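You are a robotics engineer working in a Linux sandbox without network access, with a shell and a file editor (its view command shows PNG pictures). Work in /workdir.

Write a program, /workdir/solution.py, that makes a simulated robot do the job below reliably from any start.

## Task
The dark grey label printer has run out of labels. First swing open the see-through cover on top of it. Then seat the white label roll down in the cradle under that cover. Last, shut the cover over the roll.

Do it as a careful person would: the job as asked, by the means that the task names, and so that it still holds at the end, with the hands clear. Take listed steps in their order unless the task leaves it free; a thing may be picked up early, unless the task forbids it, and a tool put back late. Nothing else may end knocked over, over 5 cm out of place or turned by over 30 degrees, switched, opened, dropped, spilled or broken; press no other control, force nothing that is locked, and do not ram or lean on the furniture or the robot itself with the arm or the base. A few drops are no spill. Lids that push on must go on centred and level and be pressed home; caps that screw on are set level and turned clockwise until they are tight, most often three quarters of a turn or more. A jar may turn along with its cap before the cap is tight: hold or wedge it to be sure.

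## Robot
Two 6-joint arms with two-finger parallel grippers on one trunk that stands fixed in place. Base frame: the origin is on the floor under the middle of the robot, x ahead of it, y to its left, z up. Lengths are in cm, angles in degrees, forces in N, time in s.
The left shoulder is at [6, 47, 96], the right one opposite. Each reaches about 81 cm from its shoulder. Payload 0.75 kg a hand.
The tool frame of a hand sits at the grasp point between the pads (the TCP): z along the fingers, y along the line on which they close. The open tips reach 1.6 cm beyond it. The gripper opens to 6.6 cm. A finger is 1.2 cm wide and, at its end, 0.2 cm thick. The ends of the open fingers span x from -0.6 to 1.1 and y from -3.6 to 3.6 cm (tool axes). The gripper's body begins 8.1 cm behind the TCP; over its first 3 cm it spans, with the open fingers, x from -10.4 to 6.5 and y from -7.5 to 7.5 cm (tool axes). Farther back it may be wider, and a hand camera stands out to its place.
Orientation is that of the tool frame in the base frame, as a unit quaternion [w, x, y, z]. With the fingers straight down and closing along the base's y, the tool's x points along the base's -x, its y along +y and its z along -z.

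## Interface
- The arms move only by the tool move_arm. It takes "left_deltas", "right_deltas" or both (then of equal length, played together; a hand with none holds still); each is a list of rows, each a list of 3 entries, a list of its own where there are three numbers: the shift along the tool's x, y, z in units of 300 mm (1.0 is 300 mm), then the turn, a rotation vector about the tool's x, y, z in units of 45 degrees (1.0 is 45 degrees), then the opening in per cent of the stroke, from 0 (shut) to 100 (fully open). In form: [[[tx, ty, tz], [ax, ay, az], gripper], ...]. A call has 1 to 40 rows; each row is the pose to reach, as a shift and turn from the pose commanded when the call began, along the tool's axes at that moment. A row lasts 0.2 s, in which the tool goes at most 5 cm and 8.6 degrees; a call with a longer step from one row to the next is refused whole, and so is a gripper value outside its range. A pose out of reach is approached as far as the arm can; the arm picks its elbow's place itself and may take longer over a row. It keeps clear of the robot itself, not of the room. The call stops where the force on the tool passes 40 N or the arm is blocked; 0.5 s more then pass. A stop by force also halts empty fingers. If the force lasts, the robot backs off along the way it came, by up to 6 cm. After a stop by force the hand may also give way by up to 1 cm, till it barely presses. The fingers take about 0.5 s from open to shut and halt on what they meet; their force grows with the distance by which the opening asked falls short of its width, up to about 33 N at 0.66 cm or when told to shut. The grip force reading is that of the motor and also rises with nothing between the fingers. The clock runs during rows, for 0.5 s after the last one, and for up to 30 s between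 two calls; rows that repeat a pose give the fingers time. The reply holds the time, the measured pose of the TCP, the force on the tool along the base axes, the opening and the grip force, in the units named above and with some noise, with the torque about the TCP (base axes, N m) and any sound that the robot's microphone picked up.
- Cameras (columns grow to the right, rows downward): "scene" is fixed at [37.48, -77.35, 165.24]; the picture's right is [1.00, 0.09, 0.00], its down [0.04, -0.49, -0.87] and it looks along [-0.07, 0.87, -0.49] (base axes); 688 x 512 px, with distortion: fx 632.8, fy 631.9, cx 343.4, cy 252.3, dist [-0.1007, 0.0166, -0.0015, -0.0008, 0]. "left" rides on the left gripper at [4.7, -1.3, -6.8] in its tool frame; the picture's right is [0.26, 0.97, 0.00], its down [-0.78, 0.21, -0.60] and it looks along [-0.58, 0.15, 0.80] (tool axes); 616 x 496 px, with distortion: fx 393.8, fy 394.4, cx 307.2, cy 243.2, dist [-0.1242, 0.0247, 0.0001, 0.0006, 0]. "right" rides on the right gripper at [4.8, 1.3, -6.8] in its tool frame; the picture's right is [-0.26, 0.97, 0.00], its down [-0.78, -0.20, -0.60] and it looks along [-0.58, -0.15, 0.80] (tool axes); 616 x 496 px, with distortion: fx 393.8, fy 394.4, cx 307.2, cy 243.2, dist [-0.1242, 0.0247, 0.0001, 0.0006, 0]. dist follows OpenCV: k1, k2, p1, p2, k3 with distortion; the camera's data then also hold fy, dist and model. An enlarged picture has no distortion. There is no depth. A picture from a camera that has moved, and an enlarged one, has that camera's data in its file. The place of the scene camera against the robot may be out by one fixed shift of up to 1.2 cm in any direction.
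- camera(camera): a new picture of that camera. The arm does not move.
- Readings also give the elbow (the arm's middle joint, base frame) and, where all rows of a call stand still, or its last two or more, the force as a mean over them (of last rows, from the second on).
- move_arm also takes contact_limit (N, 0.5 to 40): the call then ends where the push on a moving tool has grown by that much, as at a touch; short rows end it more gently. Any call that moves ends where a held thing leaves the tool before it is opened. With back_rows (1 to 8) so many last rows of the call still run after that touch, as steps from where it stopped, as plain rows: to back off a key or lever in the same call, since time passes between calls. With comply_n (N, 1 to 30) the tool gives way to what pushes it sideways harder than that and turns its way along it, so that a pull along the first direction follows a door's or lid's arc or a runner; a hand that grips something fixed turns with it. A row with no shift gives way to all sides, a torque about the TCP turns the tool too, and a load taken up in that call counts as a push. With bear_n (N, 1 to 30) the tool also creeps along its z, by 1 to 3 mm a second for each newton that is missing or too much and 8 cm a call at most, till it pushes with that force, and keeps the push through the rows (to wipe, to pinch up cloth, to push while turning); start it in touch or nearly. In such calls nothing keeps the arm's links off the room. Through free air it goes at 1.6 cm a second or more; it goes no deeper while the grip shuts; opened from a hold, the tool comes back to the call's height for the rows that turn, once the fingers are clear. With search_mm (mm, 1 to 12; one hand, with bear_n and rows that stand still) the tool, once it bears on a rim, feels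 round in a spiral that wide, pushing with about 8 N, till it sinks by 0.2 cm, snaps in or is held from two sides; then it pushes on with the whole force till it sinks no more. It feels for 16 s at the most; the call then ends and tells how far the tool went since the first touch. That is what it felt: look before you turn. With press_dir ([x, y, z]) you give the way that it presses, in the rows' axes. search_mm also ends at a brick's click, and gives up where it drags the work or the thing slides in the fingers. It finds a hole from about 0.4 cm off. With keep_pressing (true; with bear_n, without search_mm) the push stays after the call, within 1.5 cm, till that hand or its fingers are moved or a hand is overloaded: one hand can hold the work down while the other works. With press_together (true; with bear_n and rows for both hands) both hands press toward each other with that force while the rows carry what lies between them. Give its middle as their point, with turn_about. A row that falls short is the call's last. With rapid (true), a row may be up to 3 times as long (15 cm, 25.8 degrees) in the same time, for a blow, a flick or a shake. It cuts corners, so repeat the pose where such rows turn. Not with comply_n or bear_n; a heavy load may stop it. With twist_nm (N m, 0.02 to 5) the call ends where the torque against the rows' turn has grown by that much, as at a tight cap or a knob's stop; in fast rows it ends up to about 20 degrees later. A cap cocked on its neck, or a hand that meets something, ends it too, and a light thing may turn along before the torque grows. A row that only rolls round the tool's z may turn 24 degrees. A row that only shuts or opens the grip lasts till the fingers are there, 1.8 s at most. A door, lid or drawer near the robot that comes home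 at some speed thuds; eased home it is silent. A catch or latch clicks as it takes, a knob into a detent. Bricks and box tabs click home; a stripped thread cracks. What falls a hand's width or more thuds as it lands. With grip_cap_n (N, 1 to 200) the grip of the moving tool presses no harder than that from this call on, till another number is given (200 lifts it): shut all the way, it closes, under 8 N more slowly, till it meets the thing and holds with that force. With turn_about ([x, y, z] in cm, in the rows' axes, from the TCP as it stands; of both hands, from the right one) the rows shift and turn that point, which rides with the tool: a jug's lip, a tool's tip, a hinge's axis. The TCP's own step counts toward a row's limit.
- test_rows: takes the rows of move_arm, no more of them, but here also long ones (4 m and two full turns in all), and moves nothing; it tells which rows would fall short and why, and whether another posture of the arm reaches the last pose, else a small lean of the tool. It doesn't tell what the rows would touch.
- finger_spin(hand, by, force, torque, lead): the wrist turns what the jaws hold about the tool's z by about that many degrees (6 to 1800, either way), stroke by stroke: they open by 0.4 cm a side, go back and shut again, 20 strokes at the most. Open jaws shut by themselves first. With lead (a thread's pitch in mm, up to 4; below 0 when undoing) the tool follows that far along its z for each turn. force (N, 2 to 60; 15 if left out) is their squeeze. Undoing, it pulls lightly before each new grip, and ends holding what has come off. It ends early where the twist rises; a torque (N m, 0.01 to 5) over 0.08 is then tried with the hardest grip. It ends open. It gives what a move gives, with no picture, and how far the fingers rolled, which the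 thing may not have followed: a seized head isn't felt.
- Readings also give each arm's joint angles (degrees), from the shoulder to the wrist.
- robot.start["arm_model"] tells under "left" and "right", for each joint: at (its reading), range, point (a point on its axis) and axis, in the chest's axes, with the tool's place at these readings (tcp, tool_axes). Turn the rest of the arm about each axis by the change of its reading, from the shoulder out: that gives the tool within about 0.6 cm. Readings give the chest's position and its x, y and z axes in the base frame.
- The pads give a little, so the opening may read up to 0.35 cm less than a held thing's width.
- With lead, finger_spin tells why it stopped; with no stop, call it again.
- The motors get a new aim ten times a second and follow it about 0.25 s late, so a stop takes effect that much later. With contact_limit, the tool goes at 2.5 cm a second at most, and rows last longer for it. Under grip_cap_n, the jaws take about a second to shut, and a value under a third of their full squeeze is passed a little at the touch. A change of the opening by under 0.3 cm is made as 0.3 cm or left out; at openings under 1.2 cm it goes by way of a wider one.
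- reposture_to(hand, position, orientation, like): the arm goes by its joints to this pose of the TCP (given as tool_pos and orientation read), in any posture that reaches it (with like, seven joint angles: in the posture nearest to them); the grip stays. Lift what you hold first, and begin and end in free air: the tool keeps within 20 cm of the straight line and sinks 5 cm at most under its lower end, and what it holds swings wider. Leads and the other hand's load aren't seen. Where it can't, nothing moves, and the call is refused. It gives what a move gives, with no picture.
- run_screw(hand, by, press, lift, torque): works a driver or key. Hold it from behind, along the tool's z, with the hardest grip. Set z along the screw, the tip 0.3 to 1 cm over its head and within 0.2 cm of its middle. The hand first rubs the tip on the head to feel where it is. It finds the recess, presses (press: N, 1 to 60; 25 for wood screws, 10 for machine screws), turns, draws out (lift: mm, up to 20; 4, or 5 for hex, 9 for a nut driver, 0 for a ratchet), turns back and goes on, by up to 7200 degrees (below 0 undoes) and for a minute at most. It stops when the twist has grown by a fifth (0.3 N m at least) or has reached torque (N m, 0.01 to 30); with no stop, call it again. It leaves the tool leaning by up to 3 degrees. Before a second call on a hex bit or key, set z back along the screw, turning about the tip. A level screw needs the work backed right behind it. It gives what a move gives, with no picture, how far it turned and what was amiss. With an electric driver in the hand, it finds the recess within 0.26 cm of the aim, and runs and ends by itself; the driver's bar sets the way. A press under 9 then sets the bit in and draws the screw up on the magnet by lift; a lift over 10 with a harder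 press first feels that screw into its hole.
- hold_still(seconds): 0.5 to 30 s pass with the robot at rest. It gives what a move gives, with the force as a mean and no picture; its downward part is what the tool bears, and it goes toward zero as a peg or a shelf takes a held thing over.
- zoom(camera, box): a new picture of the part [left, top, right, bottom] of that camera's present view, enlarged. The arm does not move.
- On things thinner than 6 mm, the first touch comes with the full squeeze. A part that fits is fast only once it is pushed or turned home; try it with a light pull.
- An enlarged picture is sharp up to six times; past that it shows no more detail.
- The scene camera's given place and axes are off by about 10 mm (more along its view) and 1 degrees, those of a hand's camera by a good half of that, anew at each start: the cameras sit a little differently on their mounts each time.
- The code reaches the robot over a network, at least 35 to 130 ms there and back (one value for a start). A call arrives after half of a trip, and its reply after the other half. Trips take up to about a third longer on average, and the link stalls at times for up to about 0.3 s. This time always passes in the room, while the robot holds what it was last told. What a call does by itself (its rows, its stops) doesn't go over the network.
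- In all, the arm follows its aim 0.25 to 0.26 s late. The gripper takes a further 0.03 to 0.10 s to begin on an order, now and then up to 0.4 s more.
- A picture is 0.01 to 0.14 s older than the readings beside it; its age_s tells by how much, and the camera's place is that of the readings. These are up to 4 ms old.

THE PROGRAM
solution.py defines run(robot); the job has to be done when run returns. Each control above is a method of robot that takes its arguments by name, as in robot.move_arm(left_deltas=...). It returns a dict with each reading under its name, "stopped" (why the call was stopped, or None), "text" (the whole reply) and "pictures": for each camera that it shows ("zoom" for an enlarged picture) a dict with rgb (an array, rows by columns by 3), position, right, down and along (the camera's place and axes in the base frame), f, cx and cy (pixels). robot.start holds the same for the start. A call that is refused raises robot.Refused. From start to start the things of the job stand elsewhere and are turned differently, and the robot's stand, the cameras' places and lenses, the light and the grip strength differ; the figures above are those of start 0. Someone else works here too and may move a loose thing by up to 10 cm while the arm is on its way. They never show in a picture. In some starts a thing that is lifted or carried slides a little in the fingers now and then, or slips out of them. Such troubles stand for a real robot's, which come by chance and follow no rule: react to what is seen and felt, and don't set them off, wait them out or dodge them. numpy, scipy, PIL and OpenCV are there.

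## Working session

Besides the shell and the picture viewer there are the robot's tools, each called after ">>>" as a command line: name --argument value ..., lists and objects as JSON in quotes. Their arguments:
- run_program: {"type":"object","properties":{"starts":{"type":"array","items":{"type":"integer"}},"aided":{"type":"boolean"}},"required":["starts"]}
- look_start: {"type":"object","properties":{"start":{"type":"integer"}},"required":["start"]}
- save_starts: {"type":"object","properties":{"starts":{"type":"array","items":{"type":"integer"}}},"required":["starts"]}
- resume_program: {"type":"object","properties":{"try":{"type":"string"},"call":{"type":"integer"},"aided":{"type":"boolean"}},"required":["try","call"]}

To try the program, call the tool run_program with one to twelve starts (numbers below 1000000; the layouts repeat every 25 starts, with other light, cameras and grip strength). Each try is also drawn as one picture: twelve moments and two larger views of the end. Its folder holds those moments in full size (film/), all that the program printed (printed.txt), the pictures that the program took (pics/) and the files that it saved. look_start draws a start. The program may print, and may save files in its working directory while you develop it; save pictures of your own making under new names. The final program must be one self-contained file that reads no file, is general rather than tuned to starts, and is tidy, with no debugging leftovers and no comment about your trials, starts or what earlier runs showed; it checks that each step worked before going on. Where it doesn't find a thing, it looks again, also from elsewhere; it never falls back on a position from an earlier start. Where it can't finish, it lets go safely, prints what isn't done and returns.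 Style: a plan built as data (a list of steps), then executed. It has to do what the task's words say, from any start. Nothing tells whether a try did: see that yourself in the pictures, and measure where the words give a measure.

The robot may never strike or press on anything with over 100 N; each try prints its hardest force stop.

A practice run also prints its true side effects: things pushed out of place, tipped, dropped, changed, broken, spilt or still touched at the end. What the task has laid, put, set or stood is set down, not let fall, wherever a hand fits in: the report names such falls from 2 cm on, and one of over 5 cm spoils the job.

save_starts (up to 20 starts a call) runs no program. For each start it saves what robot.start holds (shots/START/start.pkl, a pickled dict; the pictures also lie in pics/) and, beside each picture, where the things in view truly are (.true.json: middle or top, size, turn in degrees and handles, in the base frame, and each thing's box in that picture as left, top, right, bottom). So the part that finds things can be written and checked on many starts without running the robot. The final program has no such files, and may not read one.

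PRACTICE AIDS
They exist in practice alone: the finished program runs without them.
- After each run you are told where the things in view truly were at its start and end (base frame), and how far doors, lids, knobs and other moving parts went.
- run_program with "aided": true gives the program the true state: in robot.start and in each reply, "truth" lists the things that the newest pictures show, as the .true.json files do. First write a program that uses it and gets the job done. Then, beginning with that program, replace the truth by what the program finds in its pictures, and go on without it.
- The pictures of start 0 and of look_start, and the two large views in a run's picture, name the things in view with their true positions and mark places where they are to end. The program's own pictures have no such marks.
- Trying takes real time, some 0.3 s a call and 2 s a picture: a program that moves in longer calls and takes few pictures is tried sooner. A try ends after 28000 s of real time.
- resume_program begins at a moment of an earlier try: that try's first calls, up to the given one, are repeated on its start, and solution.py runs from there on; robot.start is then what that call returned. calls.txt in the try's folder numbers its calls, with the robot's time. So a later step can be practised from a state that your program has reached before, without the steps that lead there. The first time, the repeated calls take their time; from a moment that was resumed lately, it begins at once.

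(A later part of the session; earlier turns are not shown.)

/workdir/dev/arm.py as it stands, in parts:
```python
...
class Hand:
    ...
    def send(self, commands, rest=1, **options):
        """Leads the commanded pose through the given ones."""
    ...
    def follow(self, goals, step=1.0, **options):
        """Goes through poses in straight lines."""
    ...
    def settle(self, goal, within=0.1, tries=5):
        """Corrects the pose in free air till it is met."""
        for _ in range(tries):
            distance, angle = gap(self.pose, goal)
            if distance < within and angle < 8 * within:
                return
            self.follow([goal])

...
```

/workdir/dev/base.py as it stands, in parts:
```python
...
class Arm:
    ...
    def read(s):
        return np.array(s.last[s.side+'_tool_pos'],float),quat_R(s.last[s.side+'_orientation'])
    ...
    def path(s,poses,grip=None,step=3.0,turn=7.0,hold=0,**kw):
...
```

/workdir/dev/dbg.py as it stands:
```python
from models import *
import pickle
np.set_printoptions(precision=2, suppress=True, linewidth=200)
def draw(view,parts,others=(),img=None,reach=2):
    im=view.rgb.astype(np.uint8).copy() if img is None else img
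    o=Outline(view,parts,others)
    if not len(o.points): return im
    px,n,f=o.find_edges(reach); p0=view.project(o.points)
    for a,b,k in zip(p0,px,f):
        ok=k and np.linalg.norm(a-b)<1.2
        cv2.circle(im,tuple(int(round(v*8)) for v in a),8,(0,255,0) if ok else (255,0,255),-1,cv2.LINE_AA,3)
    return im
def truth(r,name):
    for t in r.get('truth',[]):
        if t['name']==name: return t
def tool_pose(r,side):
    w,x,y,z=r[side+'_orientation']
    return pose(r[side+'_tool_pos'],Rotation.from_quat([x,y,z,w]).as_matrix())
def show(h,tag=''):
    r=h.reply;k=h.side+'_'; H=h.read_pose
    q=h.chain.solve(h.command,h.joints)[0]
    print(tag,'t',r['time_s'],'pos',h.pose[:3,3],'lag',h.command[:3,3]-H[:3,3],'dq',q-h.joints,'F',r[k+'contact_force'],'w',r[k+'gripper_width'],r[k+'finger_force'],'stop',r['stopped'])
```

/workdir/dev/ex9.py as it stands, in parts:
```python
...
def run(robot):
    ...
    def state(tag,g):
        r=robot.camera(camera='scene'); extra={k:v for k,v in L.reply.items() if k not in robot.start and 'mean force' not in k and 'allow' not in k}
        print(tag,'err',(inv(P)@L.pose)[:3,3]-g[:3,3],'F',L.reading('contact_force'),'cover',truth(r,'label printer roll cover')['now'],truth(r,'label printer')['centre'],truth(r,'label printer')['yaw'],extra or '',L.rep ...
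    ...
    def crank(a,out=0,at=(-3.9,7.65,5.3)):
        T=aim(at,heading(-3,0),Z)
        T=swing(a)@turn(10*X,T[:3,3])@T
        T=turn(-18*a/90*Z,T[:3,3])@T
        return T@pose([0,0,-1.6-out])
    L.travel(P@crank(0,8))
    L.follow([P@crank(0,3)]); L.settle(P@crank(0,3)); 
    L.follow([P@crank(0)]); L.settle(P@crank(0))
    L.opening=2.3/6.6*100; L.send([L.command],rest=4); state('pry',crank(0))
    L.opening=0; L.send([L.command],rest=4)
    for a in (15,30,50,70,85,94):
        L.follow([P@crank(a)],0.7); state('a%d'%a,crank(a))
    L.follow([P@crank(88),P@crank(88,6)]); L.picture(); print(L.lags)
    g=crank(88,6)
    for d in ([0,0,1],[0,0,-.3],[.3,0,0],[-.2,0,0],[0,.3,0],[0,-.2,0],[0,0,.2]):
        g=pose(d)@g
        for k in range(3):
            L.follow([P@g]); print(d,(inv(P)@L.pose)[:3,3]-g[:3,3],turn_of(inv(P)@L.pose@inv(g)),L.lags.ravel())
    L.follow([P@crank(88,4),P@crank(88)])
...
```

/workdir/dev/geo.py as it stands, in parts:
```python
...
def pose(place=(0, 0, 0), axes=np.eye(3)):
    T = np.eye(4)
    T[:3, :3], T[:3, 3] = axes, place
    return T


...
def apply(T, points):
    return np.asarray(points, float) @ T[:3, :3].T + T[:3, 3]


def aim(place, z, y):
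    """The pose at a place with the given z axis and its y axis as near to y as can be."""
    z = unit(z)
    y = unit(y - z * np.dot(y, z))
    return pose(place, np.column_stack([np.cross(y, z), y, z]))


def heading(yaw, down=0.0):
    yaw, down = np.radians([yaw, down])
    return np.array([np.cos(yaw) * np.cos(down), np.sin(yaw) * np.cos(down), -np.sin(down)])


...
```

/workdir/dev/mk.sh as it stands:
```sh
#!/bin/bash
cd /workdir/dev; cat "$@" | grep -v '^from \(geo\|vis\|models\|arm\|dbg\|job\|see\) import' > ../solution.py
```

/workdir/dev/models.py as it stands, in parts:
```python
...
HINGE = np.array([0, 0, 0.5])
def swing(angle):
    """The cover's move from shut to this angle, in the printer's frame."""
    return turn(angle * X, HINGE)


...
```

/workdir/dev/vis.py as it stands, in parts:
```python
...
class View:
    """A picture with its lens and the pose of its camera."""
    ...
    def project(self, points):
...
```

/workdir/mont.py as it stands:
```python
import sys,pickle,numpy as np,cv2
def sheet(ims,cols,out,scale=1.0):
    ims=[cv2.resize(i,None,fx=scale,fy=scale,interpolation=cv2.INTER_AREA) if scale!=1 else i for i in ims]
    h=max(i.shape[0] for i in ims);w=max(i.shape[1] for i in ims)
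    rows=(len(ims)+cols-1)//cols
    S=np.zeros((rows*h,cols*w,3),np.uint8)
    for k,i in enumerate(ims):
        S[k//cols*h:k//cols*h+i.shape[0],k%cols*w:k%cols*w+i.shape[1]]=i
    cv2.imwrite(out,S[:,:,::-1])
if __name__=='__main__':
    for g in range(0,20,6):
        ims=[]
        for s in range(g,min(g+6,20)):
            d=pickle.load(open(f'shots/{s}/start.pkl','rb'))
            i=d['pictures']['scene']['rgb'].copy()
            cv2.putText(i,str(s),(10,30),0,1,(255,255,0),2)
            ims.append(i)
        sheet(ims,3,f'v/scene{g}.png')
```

```bash
cd /workdir/dev; python3 - <<'E'
s=open('ex9.py').read()
i=s.index("    for a in (15,30,50,70,85,94)")
s=s[:i]+'''    L.follow([P@crank(a) for a in range(10,97,5)]+[P@crank(96)],0.7); state('open',crank(96))
    L.follow([P@crank(88),P@crank(88,6)])
    def pin(a,out=0):
        return aim(apply(swing(a),[-3.7,8.0,7.9]),heading(-3-12*a/90,5),Z)@pose([-0.35,0,-1.6-out])
    L.follow([P@pin(97,6)],2); L.settle(P@pin(97,6),0.2); L.follow([P@pin(97)])
    for a in (88,78,65,50,35,20,10,5):
        L.follow([P@pin(a)],0.7,learn=False); state('a%d'%a,pin(a))
    def press(h):
        z=heading(-40,55); return aim([0,8.3,7+h],z,Z)@pose([-0.35,0,-1.6])
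    L.follow([P@pose([0,0,4])@pin(5)],2)
    L.follow([P@press(5)],2); print(L.joints)
    for h in (2,0,-1,-2,-3,-4,-5,-6):
        L.follow([P@press(h)],0.5,learn=h>=2) if h>=0 else L.send([pose([0,0,-.5])@L.command,pose([0,0,-1])@L.command])
        state('h%d'%h,press(0))
    L.send([pose([0,0,10])@L.command]); state('up',press(6))
'''
open('ex10.py','w').write(s)
E
./mk.sh geo.py vis.py models.py arm.py dbg.py ex10.py
```

```text
(no output)
```

>>> run_program --starts '[8]' --aided true

```text
start 8: the program ran to its end; ended at 98 s after 63 calls; force stops 0; side effects: none; picture: runs/012_start8/film.png
truly, at the start (base frame, cm): label printer roll cover middle [48.0, 1.1, 104.2], turned to -0.0 degrees (shut 0.0, open 90.0); label roll middle [46.5, 32.6, 93.1], turned -159.0 degrees; label printer roll cradle top [48.0, -0.2, 98.5], turned -180.0 degrees; label printer print button middle [43.5, 8.5, 98.8], slid to -0.0 (shut 0.0, open 0.4); label printer product dial middle [52.2, 8.0, 99.6], turned to 0.0 degrees (shut 0.0, open 120.0); label printer middle [48.0, 6.7, 96.2], turned -180.0 degrees; label printer cord middle [53.3, -7.1, 92.0]
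truly, at the end (base frame, cm): label printer roll cover middle [48.0, 1.2, 104.2], turned to -0.0 degrees (shut 0.0, open 90.0); label roll middle [46.5, 32.6, 93.1], turned -159.0 degrees; label printer roll cradle top [48.0, -0.1, 98.5], turned 180.0 degrees; label printer product dial middle [52.2, 8.0, 99.6], turned to 0.0 degrees (shut 0.0, open 120.0); label printer print button middle [43.5, 8.6, 98.9], slid to -0.0 (shut 0.0, open 0.4); label printer middle [48.0, 6.8, 96.2], turned 180.0 degrees; label printer cord middle [53.2, -7.0, 91.9]; label printer plug middle [69.8, -8.0, 92.1], turned -90.0 degrees; wax marker middle [61.2, -17.3, 91.3], turned -158.0 degrees; briquette press ram middle [73.0, 35.5, 109.2], slid to 0.0 (shut -0.2, open 5.0); wipes tub lid middle [82.9, -18.5, 111.4], turned to -0.0 degrees (shut 0.0, open 120.0); briquette mould middle [73.0, 37.5, 99.5], turned -90.0 degrees; wipes tub middle [83.0, -18.5, 100.2], turned -82.0 degrees
truly, parts that move: label printer roll cover turns from 0 (shut) to 90 (open) degrees: -0 at the start, -0 to 89.2 on the way, -0 at the end; label printer print button slides from 0 (shut) to 4 (open) mm: -0 at the start, -0 to -0 on the way, -0 at the end; label printer product dial turns from 0 (shut) to 120 (open) degrees: 0 at the start, 0 to 0 on the way, 0 at the end; briquette press ram slides from -2 (shut) to 50 (open) mm: 0 at the start, 0 to 0 on the way, 0 at the end; wipes tub lid turns from 0 (shut) to 120 (open) degrees: -0 at the start, -0 to -0 on the way, -0 at the end
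mount 0.5212216616349659 0.9868421052631579 [ 0.12 -0.29  0.55] [ 4.91 -1.16 -6.65]
[0.12 0.04 0.09 0.06 0.04 0.08 0.06] [ 0.76 -0.03 -0.38 -2.39 -2.12 -5.29 -0.01  0.04  0.11 -0.03 -0.    0.06 -0.03  0.3  -0.04 -0.93 -0.2  -0.1 ]
pry err [-0.23 -0.21  0.33] F [ 1.6 -8.  -6.3] cover 6.7 [48.0, 6.8, 96.2] 180.0   
open err [ 0.04  0.07 -0.31] F [-8.6 23.  -1.3] cover 89.1 [48.0, 6.8, 96.2] 180.0   
a88 err [-0.07 -0.18 -0.62] F [ 12.8 -33.5  -1.5] cover 84.4 [48.0, 6.8, 96.2] 180.0   
a78 err [-0.2  -0.35 -0.36] F [ 10.7 -31.   -0.3] cover 75.7 [48.0, 6.8, 96.2] 180.0   
a65 err [-0.27 -0.4  -0.3 ] F [ 10.1 -28.5   1. ] cover 62.9 [48.0, 6.8, 96.2] 180.0   
a50 err [-0.23 -0.35 -0.1 ] F [  8.9 -25.5  -1.1] cover 48.1 [48.0, 6.8, 96.2] 180.0   
a35 err [-0.24 -0.21  0.08] F [  9.1 -22.6   0. ] cover 34.6 [48.0, 6.8, 96.2] 180.0   
a20 err [-0.12 -0.29  0.11] F [  6.8 -21.   -1.2] cover 20.4 [48.0, 6.8, 96.2] 180.0   
a10 err [-0.1  -0.18  0.18] F [  7.9 -20.1  -1.3] cover 11.3 [48.0, 6.8, 96.2] 180.0   
a5 err [-0.11 -0.18  0.19] F [  8.5 -19.   -1.9] cover 7.0 [48.0, 6.8, 96.2] 180.0   
[ 46.46  30.53  41.05  -2.29  75.73 -77.43]
h2 err [0.09 0.09 2.06] F [ 19.9 -21.7   9.8] cover 7.0 [48.0, 6.8, 96.2] 180.0   
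h0 err [0.04 0.17 0.54] F [ 17.4 -16.5   9.5] cover 2.6 [48.0, 6.8, 96.2] 180.0   
h-1 err [0.02 0.18 0.48] F [ 10.5 -12.1   9. ] cover 2.4 [48.0, 6.8, 96.2] 180.0   
h-2 err [0.03 0.23 0.44] F [ 13.1 -12.8  14.3] cover 2.2 [48.0, 6.8, 96.2] 180.0   
h-3 err [-0.01  0.29  0.39] F [ 14.  -12.9  18.9] cover 1.9 [48.0, 6.8, 96.2] 180.0   
h-4 err [-0.02  0.3   0.36] F [ 10.8 -10.4  21.3] cover 1.8 [48.0, 6.8, 96.2] 180.0   
h-5 err [-0.02  0.36  0.3 ] F [ 8.7 -8.1 25. ] cover 1.7 [48.0, 6.8, 96.2] 180.0   
h-6 err [-0.01  0.55  0.01] F [ 5.1 -4.1 29.5] cover 0.1 [48.0, 6.8, 96.2] 180.0 {'heard': 'click'}  ['heard: click']
up err [-0.12  0.62  0.02] F [-17.3  19.4 -14.3] cover -0.0 [48.0, 6.8, 96.2] 180.0
```

```bash
cd /workdir/dev; cat > t9.py <<'E'
import sys,json
sys.path.insert(0,'..')
from mont import sheet
from dbg import *
ims=[]
for s in range(20):
    d=pickle.load(open(f'../shots/{s}/start.pkl','rb'))
    th={}
    for c in ('scene','left'):
        for t in json.load(open(f'../shots/{s}/pics/000_{c}.true.json'))['things']: th[t['name']]=t
    r=th['label roll']
    print(s,th['label printer roll cover']['pivot'],r['centre'],r['yaw'],d['pictures']['scene']['position'])
    for c,h in (('scene',60),('left',110)):
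        v=View(d['pictures'][c]); u=v.project(np.array(r['centre']))
        ims.append(cv2.resize(cv2.getRectSubPix(d['pictures'][c]['rgb'],(2*h,2*h),tuple(map(float,u))),(220,220)))
sheet(ims,8,'../v/a.png')
E
python3 t9.py
```

```text
0 [43.0, 0.0, 99.0] [37.4, 44.8, 93.1] -50.0 [ 37.48 -77.35 165.24]
1 [48.0, 0.0, 99.0] [35.7, 30.7, 93.1] -27.0 [ 55.84 -55.31 181.9 ]
2 [48.0, -5.0, 99.0] [35.9, 37.1, 93.1] 127.0 [ 72.15 -51.38 178.53]
3 [48.0, 0.0, 99.0] [43.9, 44.0, 93.1] 59.0 [ 14.13 -71.03 169.36]
4 [43.0, 0.0, 99.0] [36.8, 32.1, 93.1] -122.0 [ 69.11 -42.32 183.63]
5 [48.0, 0.0, 99.0] [46.5, 41.9, 93.1] -169.0 [ 84.32  43.78 180.03]
6 [48.0, -5.0, 99.0] [35.6, 34.5, 93.1] 73.0 [ -4.32 -89.04 193.16]
7 [43.0, 0.0, 99.0] [34.6, 37.1, 93.1] 57.0 [ 80.04 -39.29 179.24]
8 [48.0, -5.0, 99.0] [46.5, 32.6, 93.1] -159.0 [ 82.33 -63.09 163.12]
9 [48.0, 0.0, 99.0] [50.1, 33.5, 93.1] -172.0 [ 76.16  47.   175.69]
10 [43.0, 0.0, 99.0] [43.3, 41.8, 93.1] 113.0 [ 75.84  49.46 180.35]
11 [48.0, -5.0, 99.0] [51.8, 29.5, 93.1] -7.0 [ 86.04  25.88 179.99]
12 [43.0, -5.0, 99.0] [43.8, 33.9, 93.1] 42.0 [ 81.29  40.54 174.97]
13 [43.0, 0.0, 99.0] [42.3, 45.8, 93.1] 160.0 [ 77.   -41.55 185.81]
14 [48.0, 0.0, 99.0] [35.9, 42.0, 93.1] -34.0 [ 81.41  38.62 182.39]
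15 [48.0, 0.0, 99.0] [39.8, 32.7, 93.1] -12.0 [ 75.79  50.38 167.89]
16 [43.0, 0.0, 99.0] [40.5, 40.8, 93.1] -149.0 [ 81.53  27.03 186.62]
17 [48.0, -5.0, 99.0] [46.0, 41.1, 93.1] -115.0 [ 86.02  41.32 180.38]
18 [43.0, 5.0, 99.0] [32.2, 44.9, 93.1] 31.0 [ 59.44 -50.34 186.11]
19 [48.0, 0.0, 99.0] [49.6, 33.4, 93.1] 153.0 [ 60.07 -74.77 164.4 ]
```

View /workdir/v/a.png

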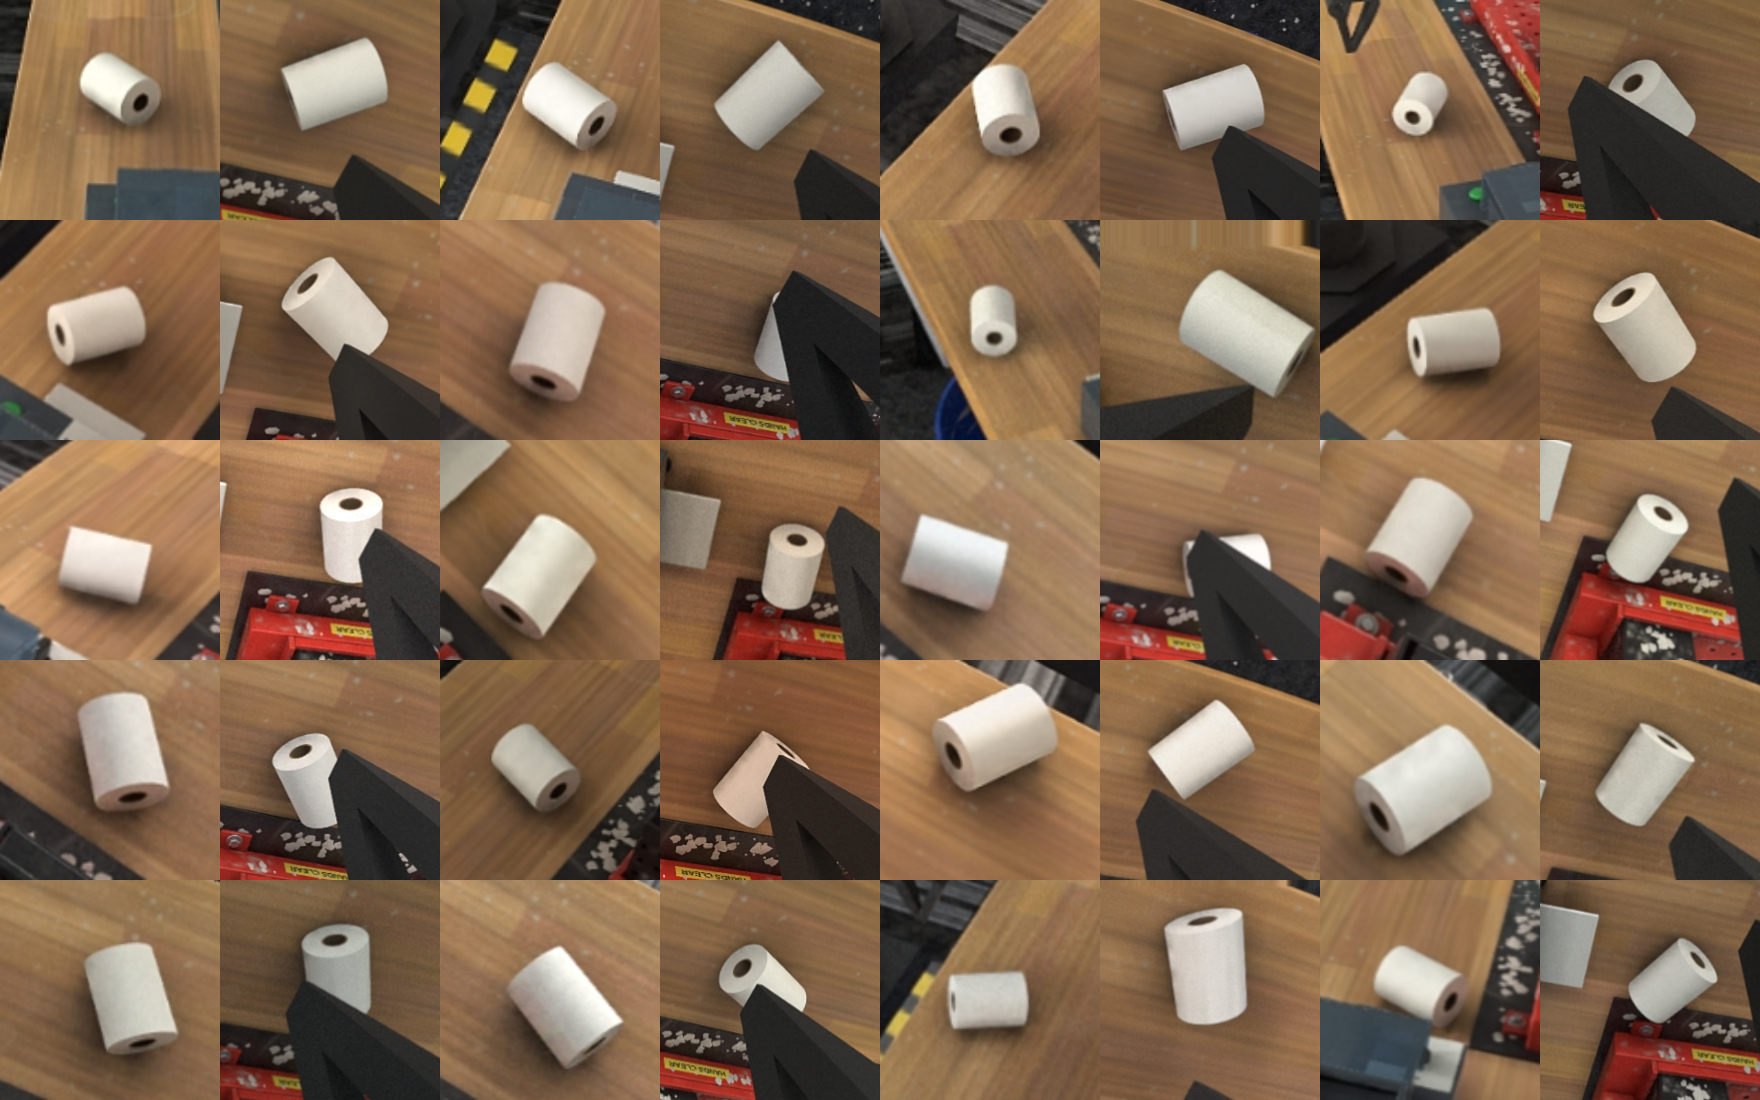

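```bash
cd /workdir/dev; cat > t10.py <<'E'
import sys,json
from dbg import *
for s in range(20):
    d=pickle.load(open(f'../shots/{s}/start.pkl','rb'))
    th={}
    for c in ('scene','left'):
        for t in json.load(open(f'../shots/{s}/pics/000_{c}.true.json'))['things']: th[t['name']]=t
    r=th['label roll']; P=np.array(th['label printer roll cover']['pivot'])-HINGE
    out=[]
    for c in ('scene','left'):
        v=View(d['pictures'][c]); L=np.log(v.smooth+8); rb=L[...,0]-L[...,2]; gm=L[...,1]-(L[...,0]+L[...,2])/2; br=L[...,1]
        m=(rb>0.35)&(abs(gm)<0.17)&(br>3.9)
        w=[np.median(x[m]) for x in (rb,gm,br)]
        u=v.project(np.array(r['centre'])).astype(int); h=12 if c=='scene' else 25
        sl=np.s_[max(0,u[1]-h):u[1]+h,max(0,u[0]-h):u[0]+h]; k=v.smooth[sl][...,2]; k=k>=np.percentile(k,75)
        ro=[np.median(x[sl][k]) for x in (rb,gm,br)]
        u=v.project(P+[-4,11,0]).astype(int); sl=np.s_[max(0,u[1]-4):u[1]+4,max(0,u[0]-4):u[0]+4]
        pr=[np.median(x[sl]) for x in (rb,gm,br)]
        out+=[np.array(w),round(m.mean(),2),np.array(ro)-w,np.array(pr)-w,'|']
    print(s,*out)
E
python3 t10.py 2>/dev/null
```

```text
0 [0.61 0.06 4.83] 0.19 [-0.54 -0.03  0.72] [-0.72 -0.04 -0.51] | [0.62 0.05 4.68] 0.37 [-0.54 -0.02  0.72] [-0.73 -0.03 -0.46] |
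1 [0.61 0.05 4.87] 0.26 [-0.58 -0.04  0.68] [-0.83 -0.03 -0.37] | [0.61 0.05 4.6 ] 0.38 [-0.55 -0.03  0.74] [-0.74 -0.04 -0.48] |
2 [0.65 0.05 4.77] 0.29 [-0.61 -0.04  0.79] [-0.91 -0.03 -0.49] | [0.63 0.04 4.6 ] 0.37 [-0.59 -0.04  0.79] [-0.49 -0.05 -1.06] |
3 [0.61 0.05 4.75] 0.11 [-0.51 -0.03  0.69] [-0.74 -0.03 -0.36] | [0.62 0.06 4.61] 0.42 [-0.55 -0.04  0.61] [-0.76 -0.05 -0.55] |
4 [0.72 0.05 4.79] 0.3 [-0.55 -0.04  0.52] [-0.85 -0.03 -0.46] | [0.67 0.04 4.71] 0.39 [-0.56 -0.03  0.66] [-0.74 -0.04 -0.52] |
5 [0.64 0.03 4.77] 0.26 [-0.52 -0.03  0.6 ] [-0.7  -0.04 -0.44] | [0.58 0.04 4.65] 0.41 [-0.53 -0.04  0.36] [-0.74 -0.04 -0.55] |
6 [0.62 0.06 4.74] 0.12 [-0.54 -0.03  0.72] [-0.72 -0.04 -0.53] | [0.63 0.07 4.73] 0.41 [-0.56 -0.03  0.71] [-0.01 -0.01 -0.07] |
7 [0.69 0.07 4.71] 0.28 [-0.58 -0.05  0.67] [-0.93 -0.03 -0.41] | [0.69 0.05 4.69] 0.4 [-0.55 -0.03  0.65] [-0.43 -0.04 -0.92] |
8 [0.63 0.04 4.96] 0.28 [-0.56 -0.04  0.57] [-0.84 -0.04 -0.36] | [0.63 0.03 4.9 ] 0.43 [-0.56 -0.03  0.54] [-0.44 -0.06 -1.1 ] |
9 [0.65 0.06 4.75] 0.24 [-0.57 -0.03  0.73] [-0.71 -0.04 -0.39] | [0.72 0.05 4.74] 0.41 [-0.57 -0.04  0.56] [-0.56 -0.06 -0.87] |
10 [0.51 0.04 4.87] 0.25 [-0.52 -0.03  0.66] [-0.67 -0.04 -0.27] | [0.57 0.04 4.86] 0.42 [-0.37 -0.04 -0.16] [-0.76 -0.05 -0.63] |
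11 [0.61 0.05 4.9 ] 0.29 [-0.52 -0.03  0.51] [-0.67 -0.04 -0.46] | [0.61 0.07 4.89] 0.39 [-0.53 -0.04  0.51] [-0.47 -0.06 -1.01] |
12 [0.58 0.03 4.8 ] 0.27 [-0.51 -0.03  0.52] [-0.7  -0.03 -0.48] | [0.59 0.04 4.77] 0.4 [-0.53 -0.03  0.63] [-0.76 -0.03 -0.5 ] |
13 [0.66 0.06 4.61] 0.29 [-0.55 -0.04  0.67] [-0.91 -0.03 -0.41] | [0.81 0.02 4.57] 0.46 [-0.55 -0.03  0.7 ] [-0.75 -0.04 -0.49] |
14 [0.66 0.04 4.9 ] 0.25 [-0.5  -0.03  0.34] [-0.66 -0.05 -0.34] | [0.66 0.05 4.75] 0.41 [-0.58 -0.04  0.7 ] [-0.75 -0.   -0.55] |
15 [0.56 0.05 4.81] 0.19 [-0.53 -0.04  0.68] [-0.71 -0.04 -0.4 ] | [0.62 0.06 4.76] 0.41 [-0.54 -0.03  0.58] [-0.44 -0.07 -0.77] |
16 [0.59 0.06 4.76] 0.25 [-0.53 -0.03  0.58] [-0.7  -0.04 -0.41] | [0.57 0.06 4.54] 0.4 [-0.55 -0.03  0.62] [-0.74 -0.03 -0.55] |
17 [0.56 0.05 4.84] 0.26 [-0.52 -0.03  0.62] [-0.7  -0.05 -0.47] | [0.62 0.06 4.73] 0.4 [-0.53 -0.03  0.72] [-0.74 -0.04 -0.56] |
18 [0.59 0.05 4.73] 0.25 [-0.55 -0.03  0.64] [-0.91 -0.02 -0.39] | [0.59 0.02 4.66] 0.37 [-0.54 -0.02  0.75] [-0.74 -0.04 -0.52] |
19 [0.6  0.07 4.87] 0.21 [-0.55 -0.05  0.61] [-0.82 -0.04 -0.45] | [0.58 0.05 4.68] 0.39 [-0.53 -0.03  0.61] [-0.59 -0.03 -1.63] |
```

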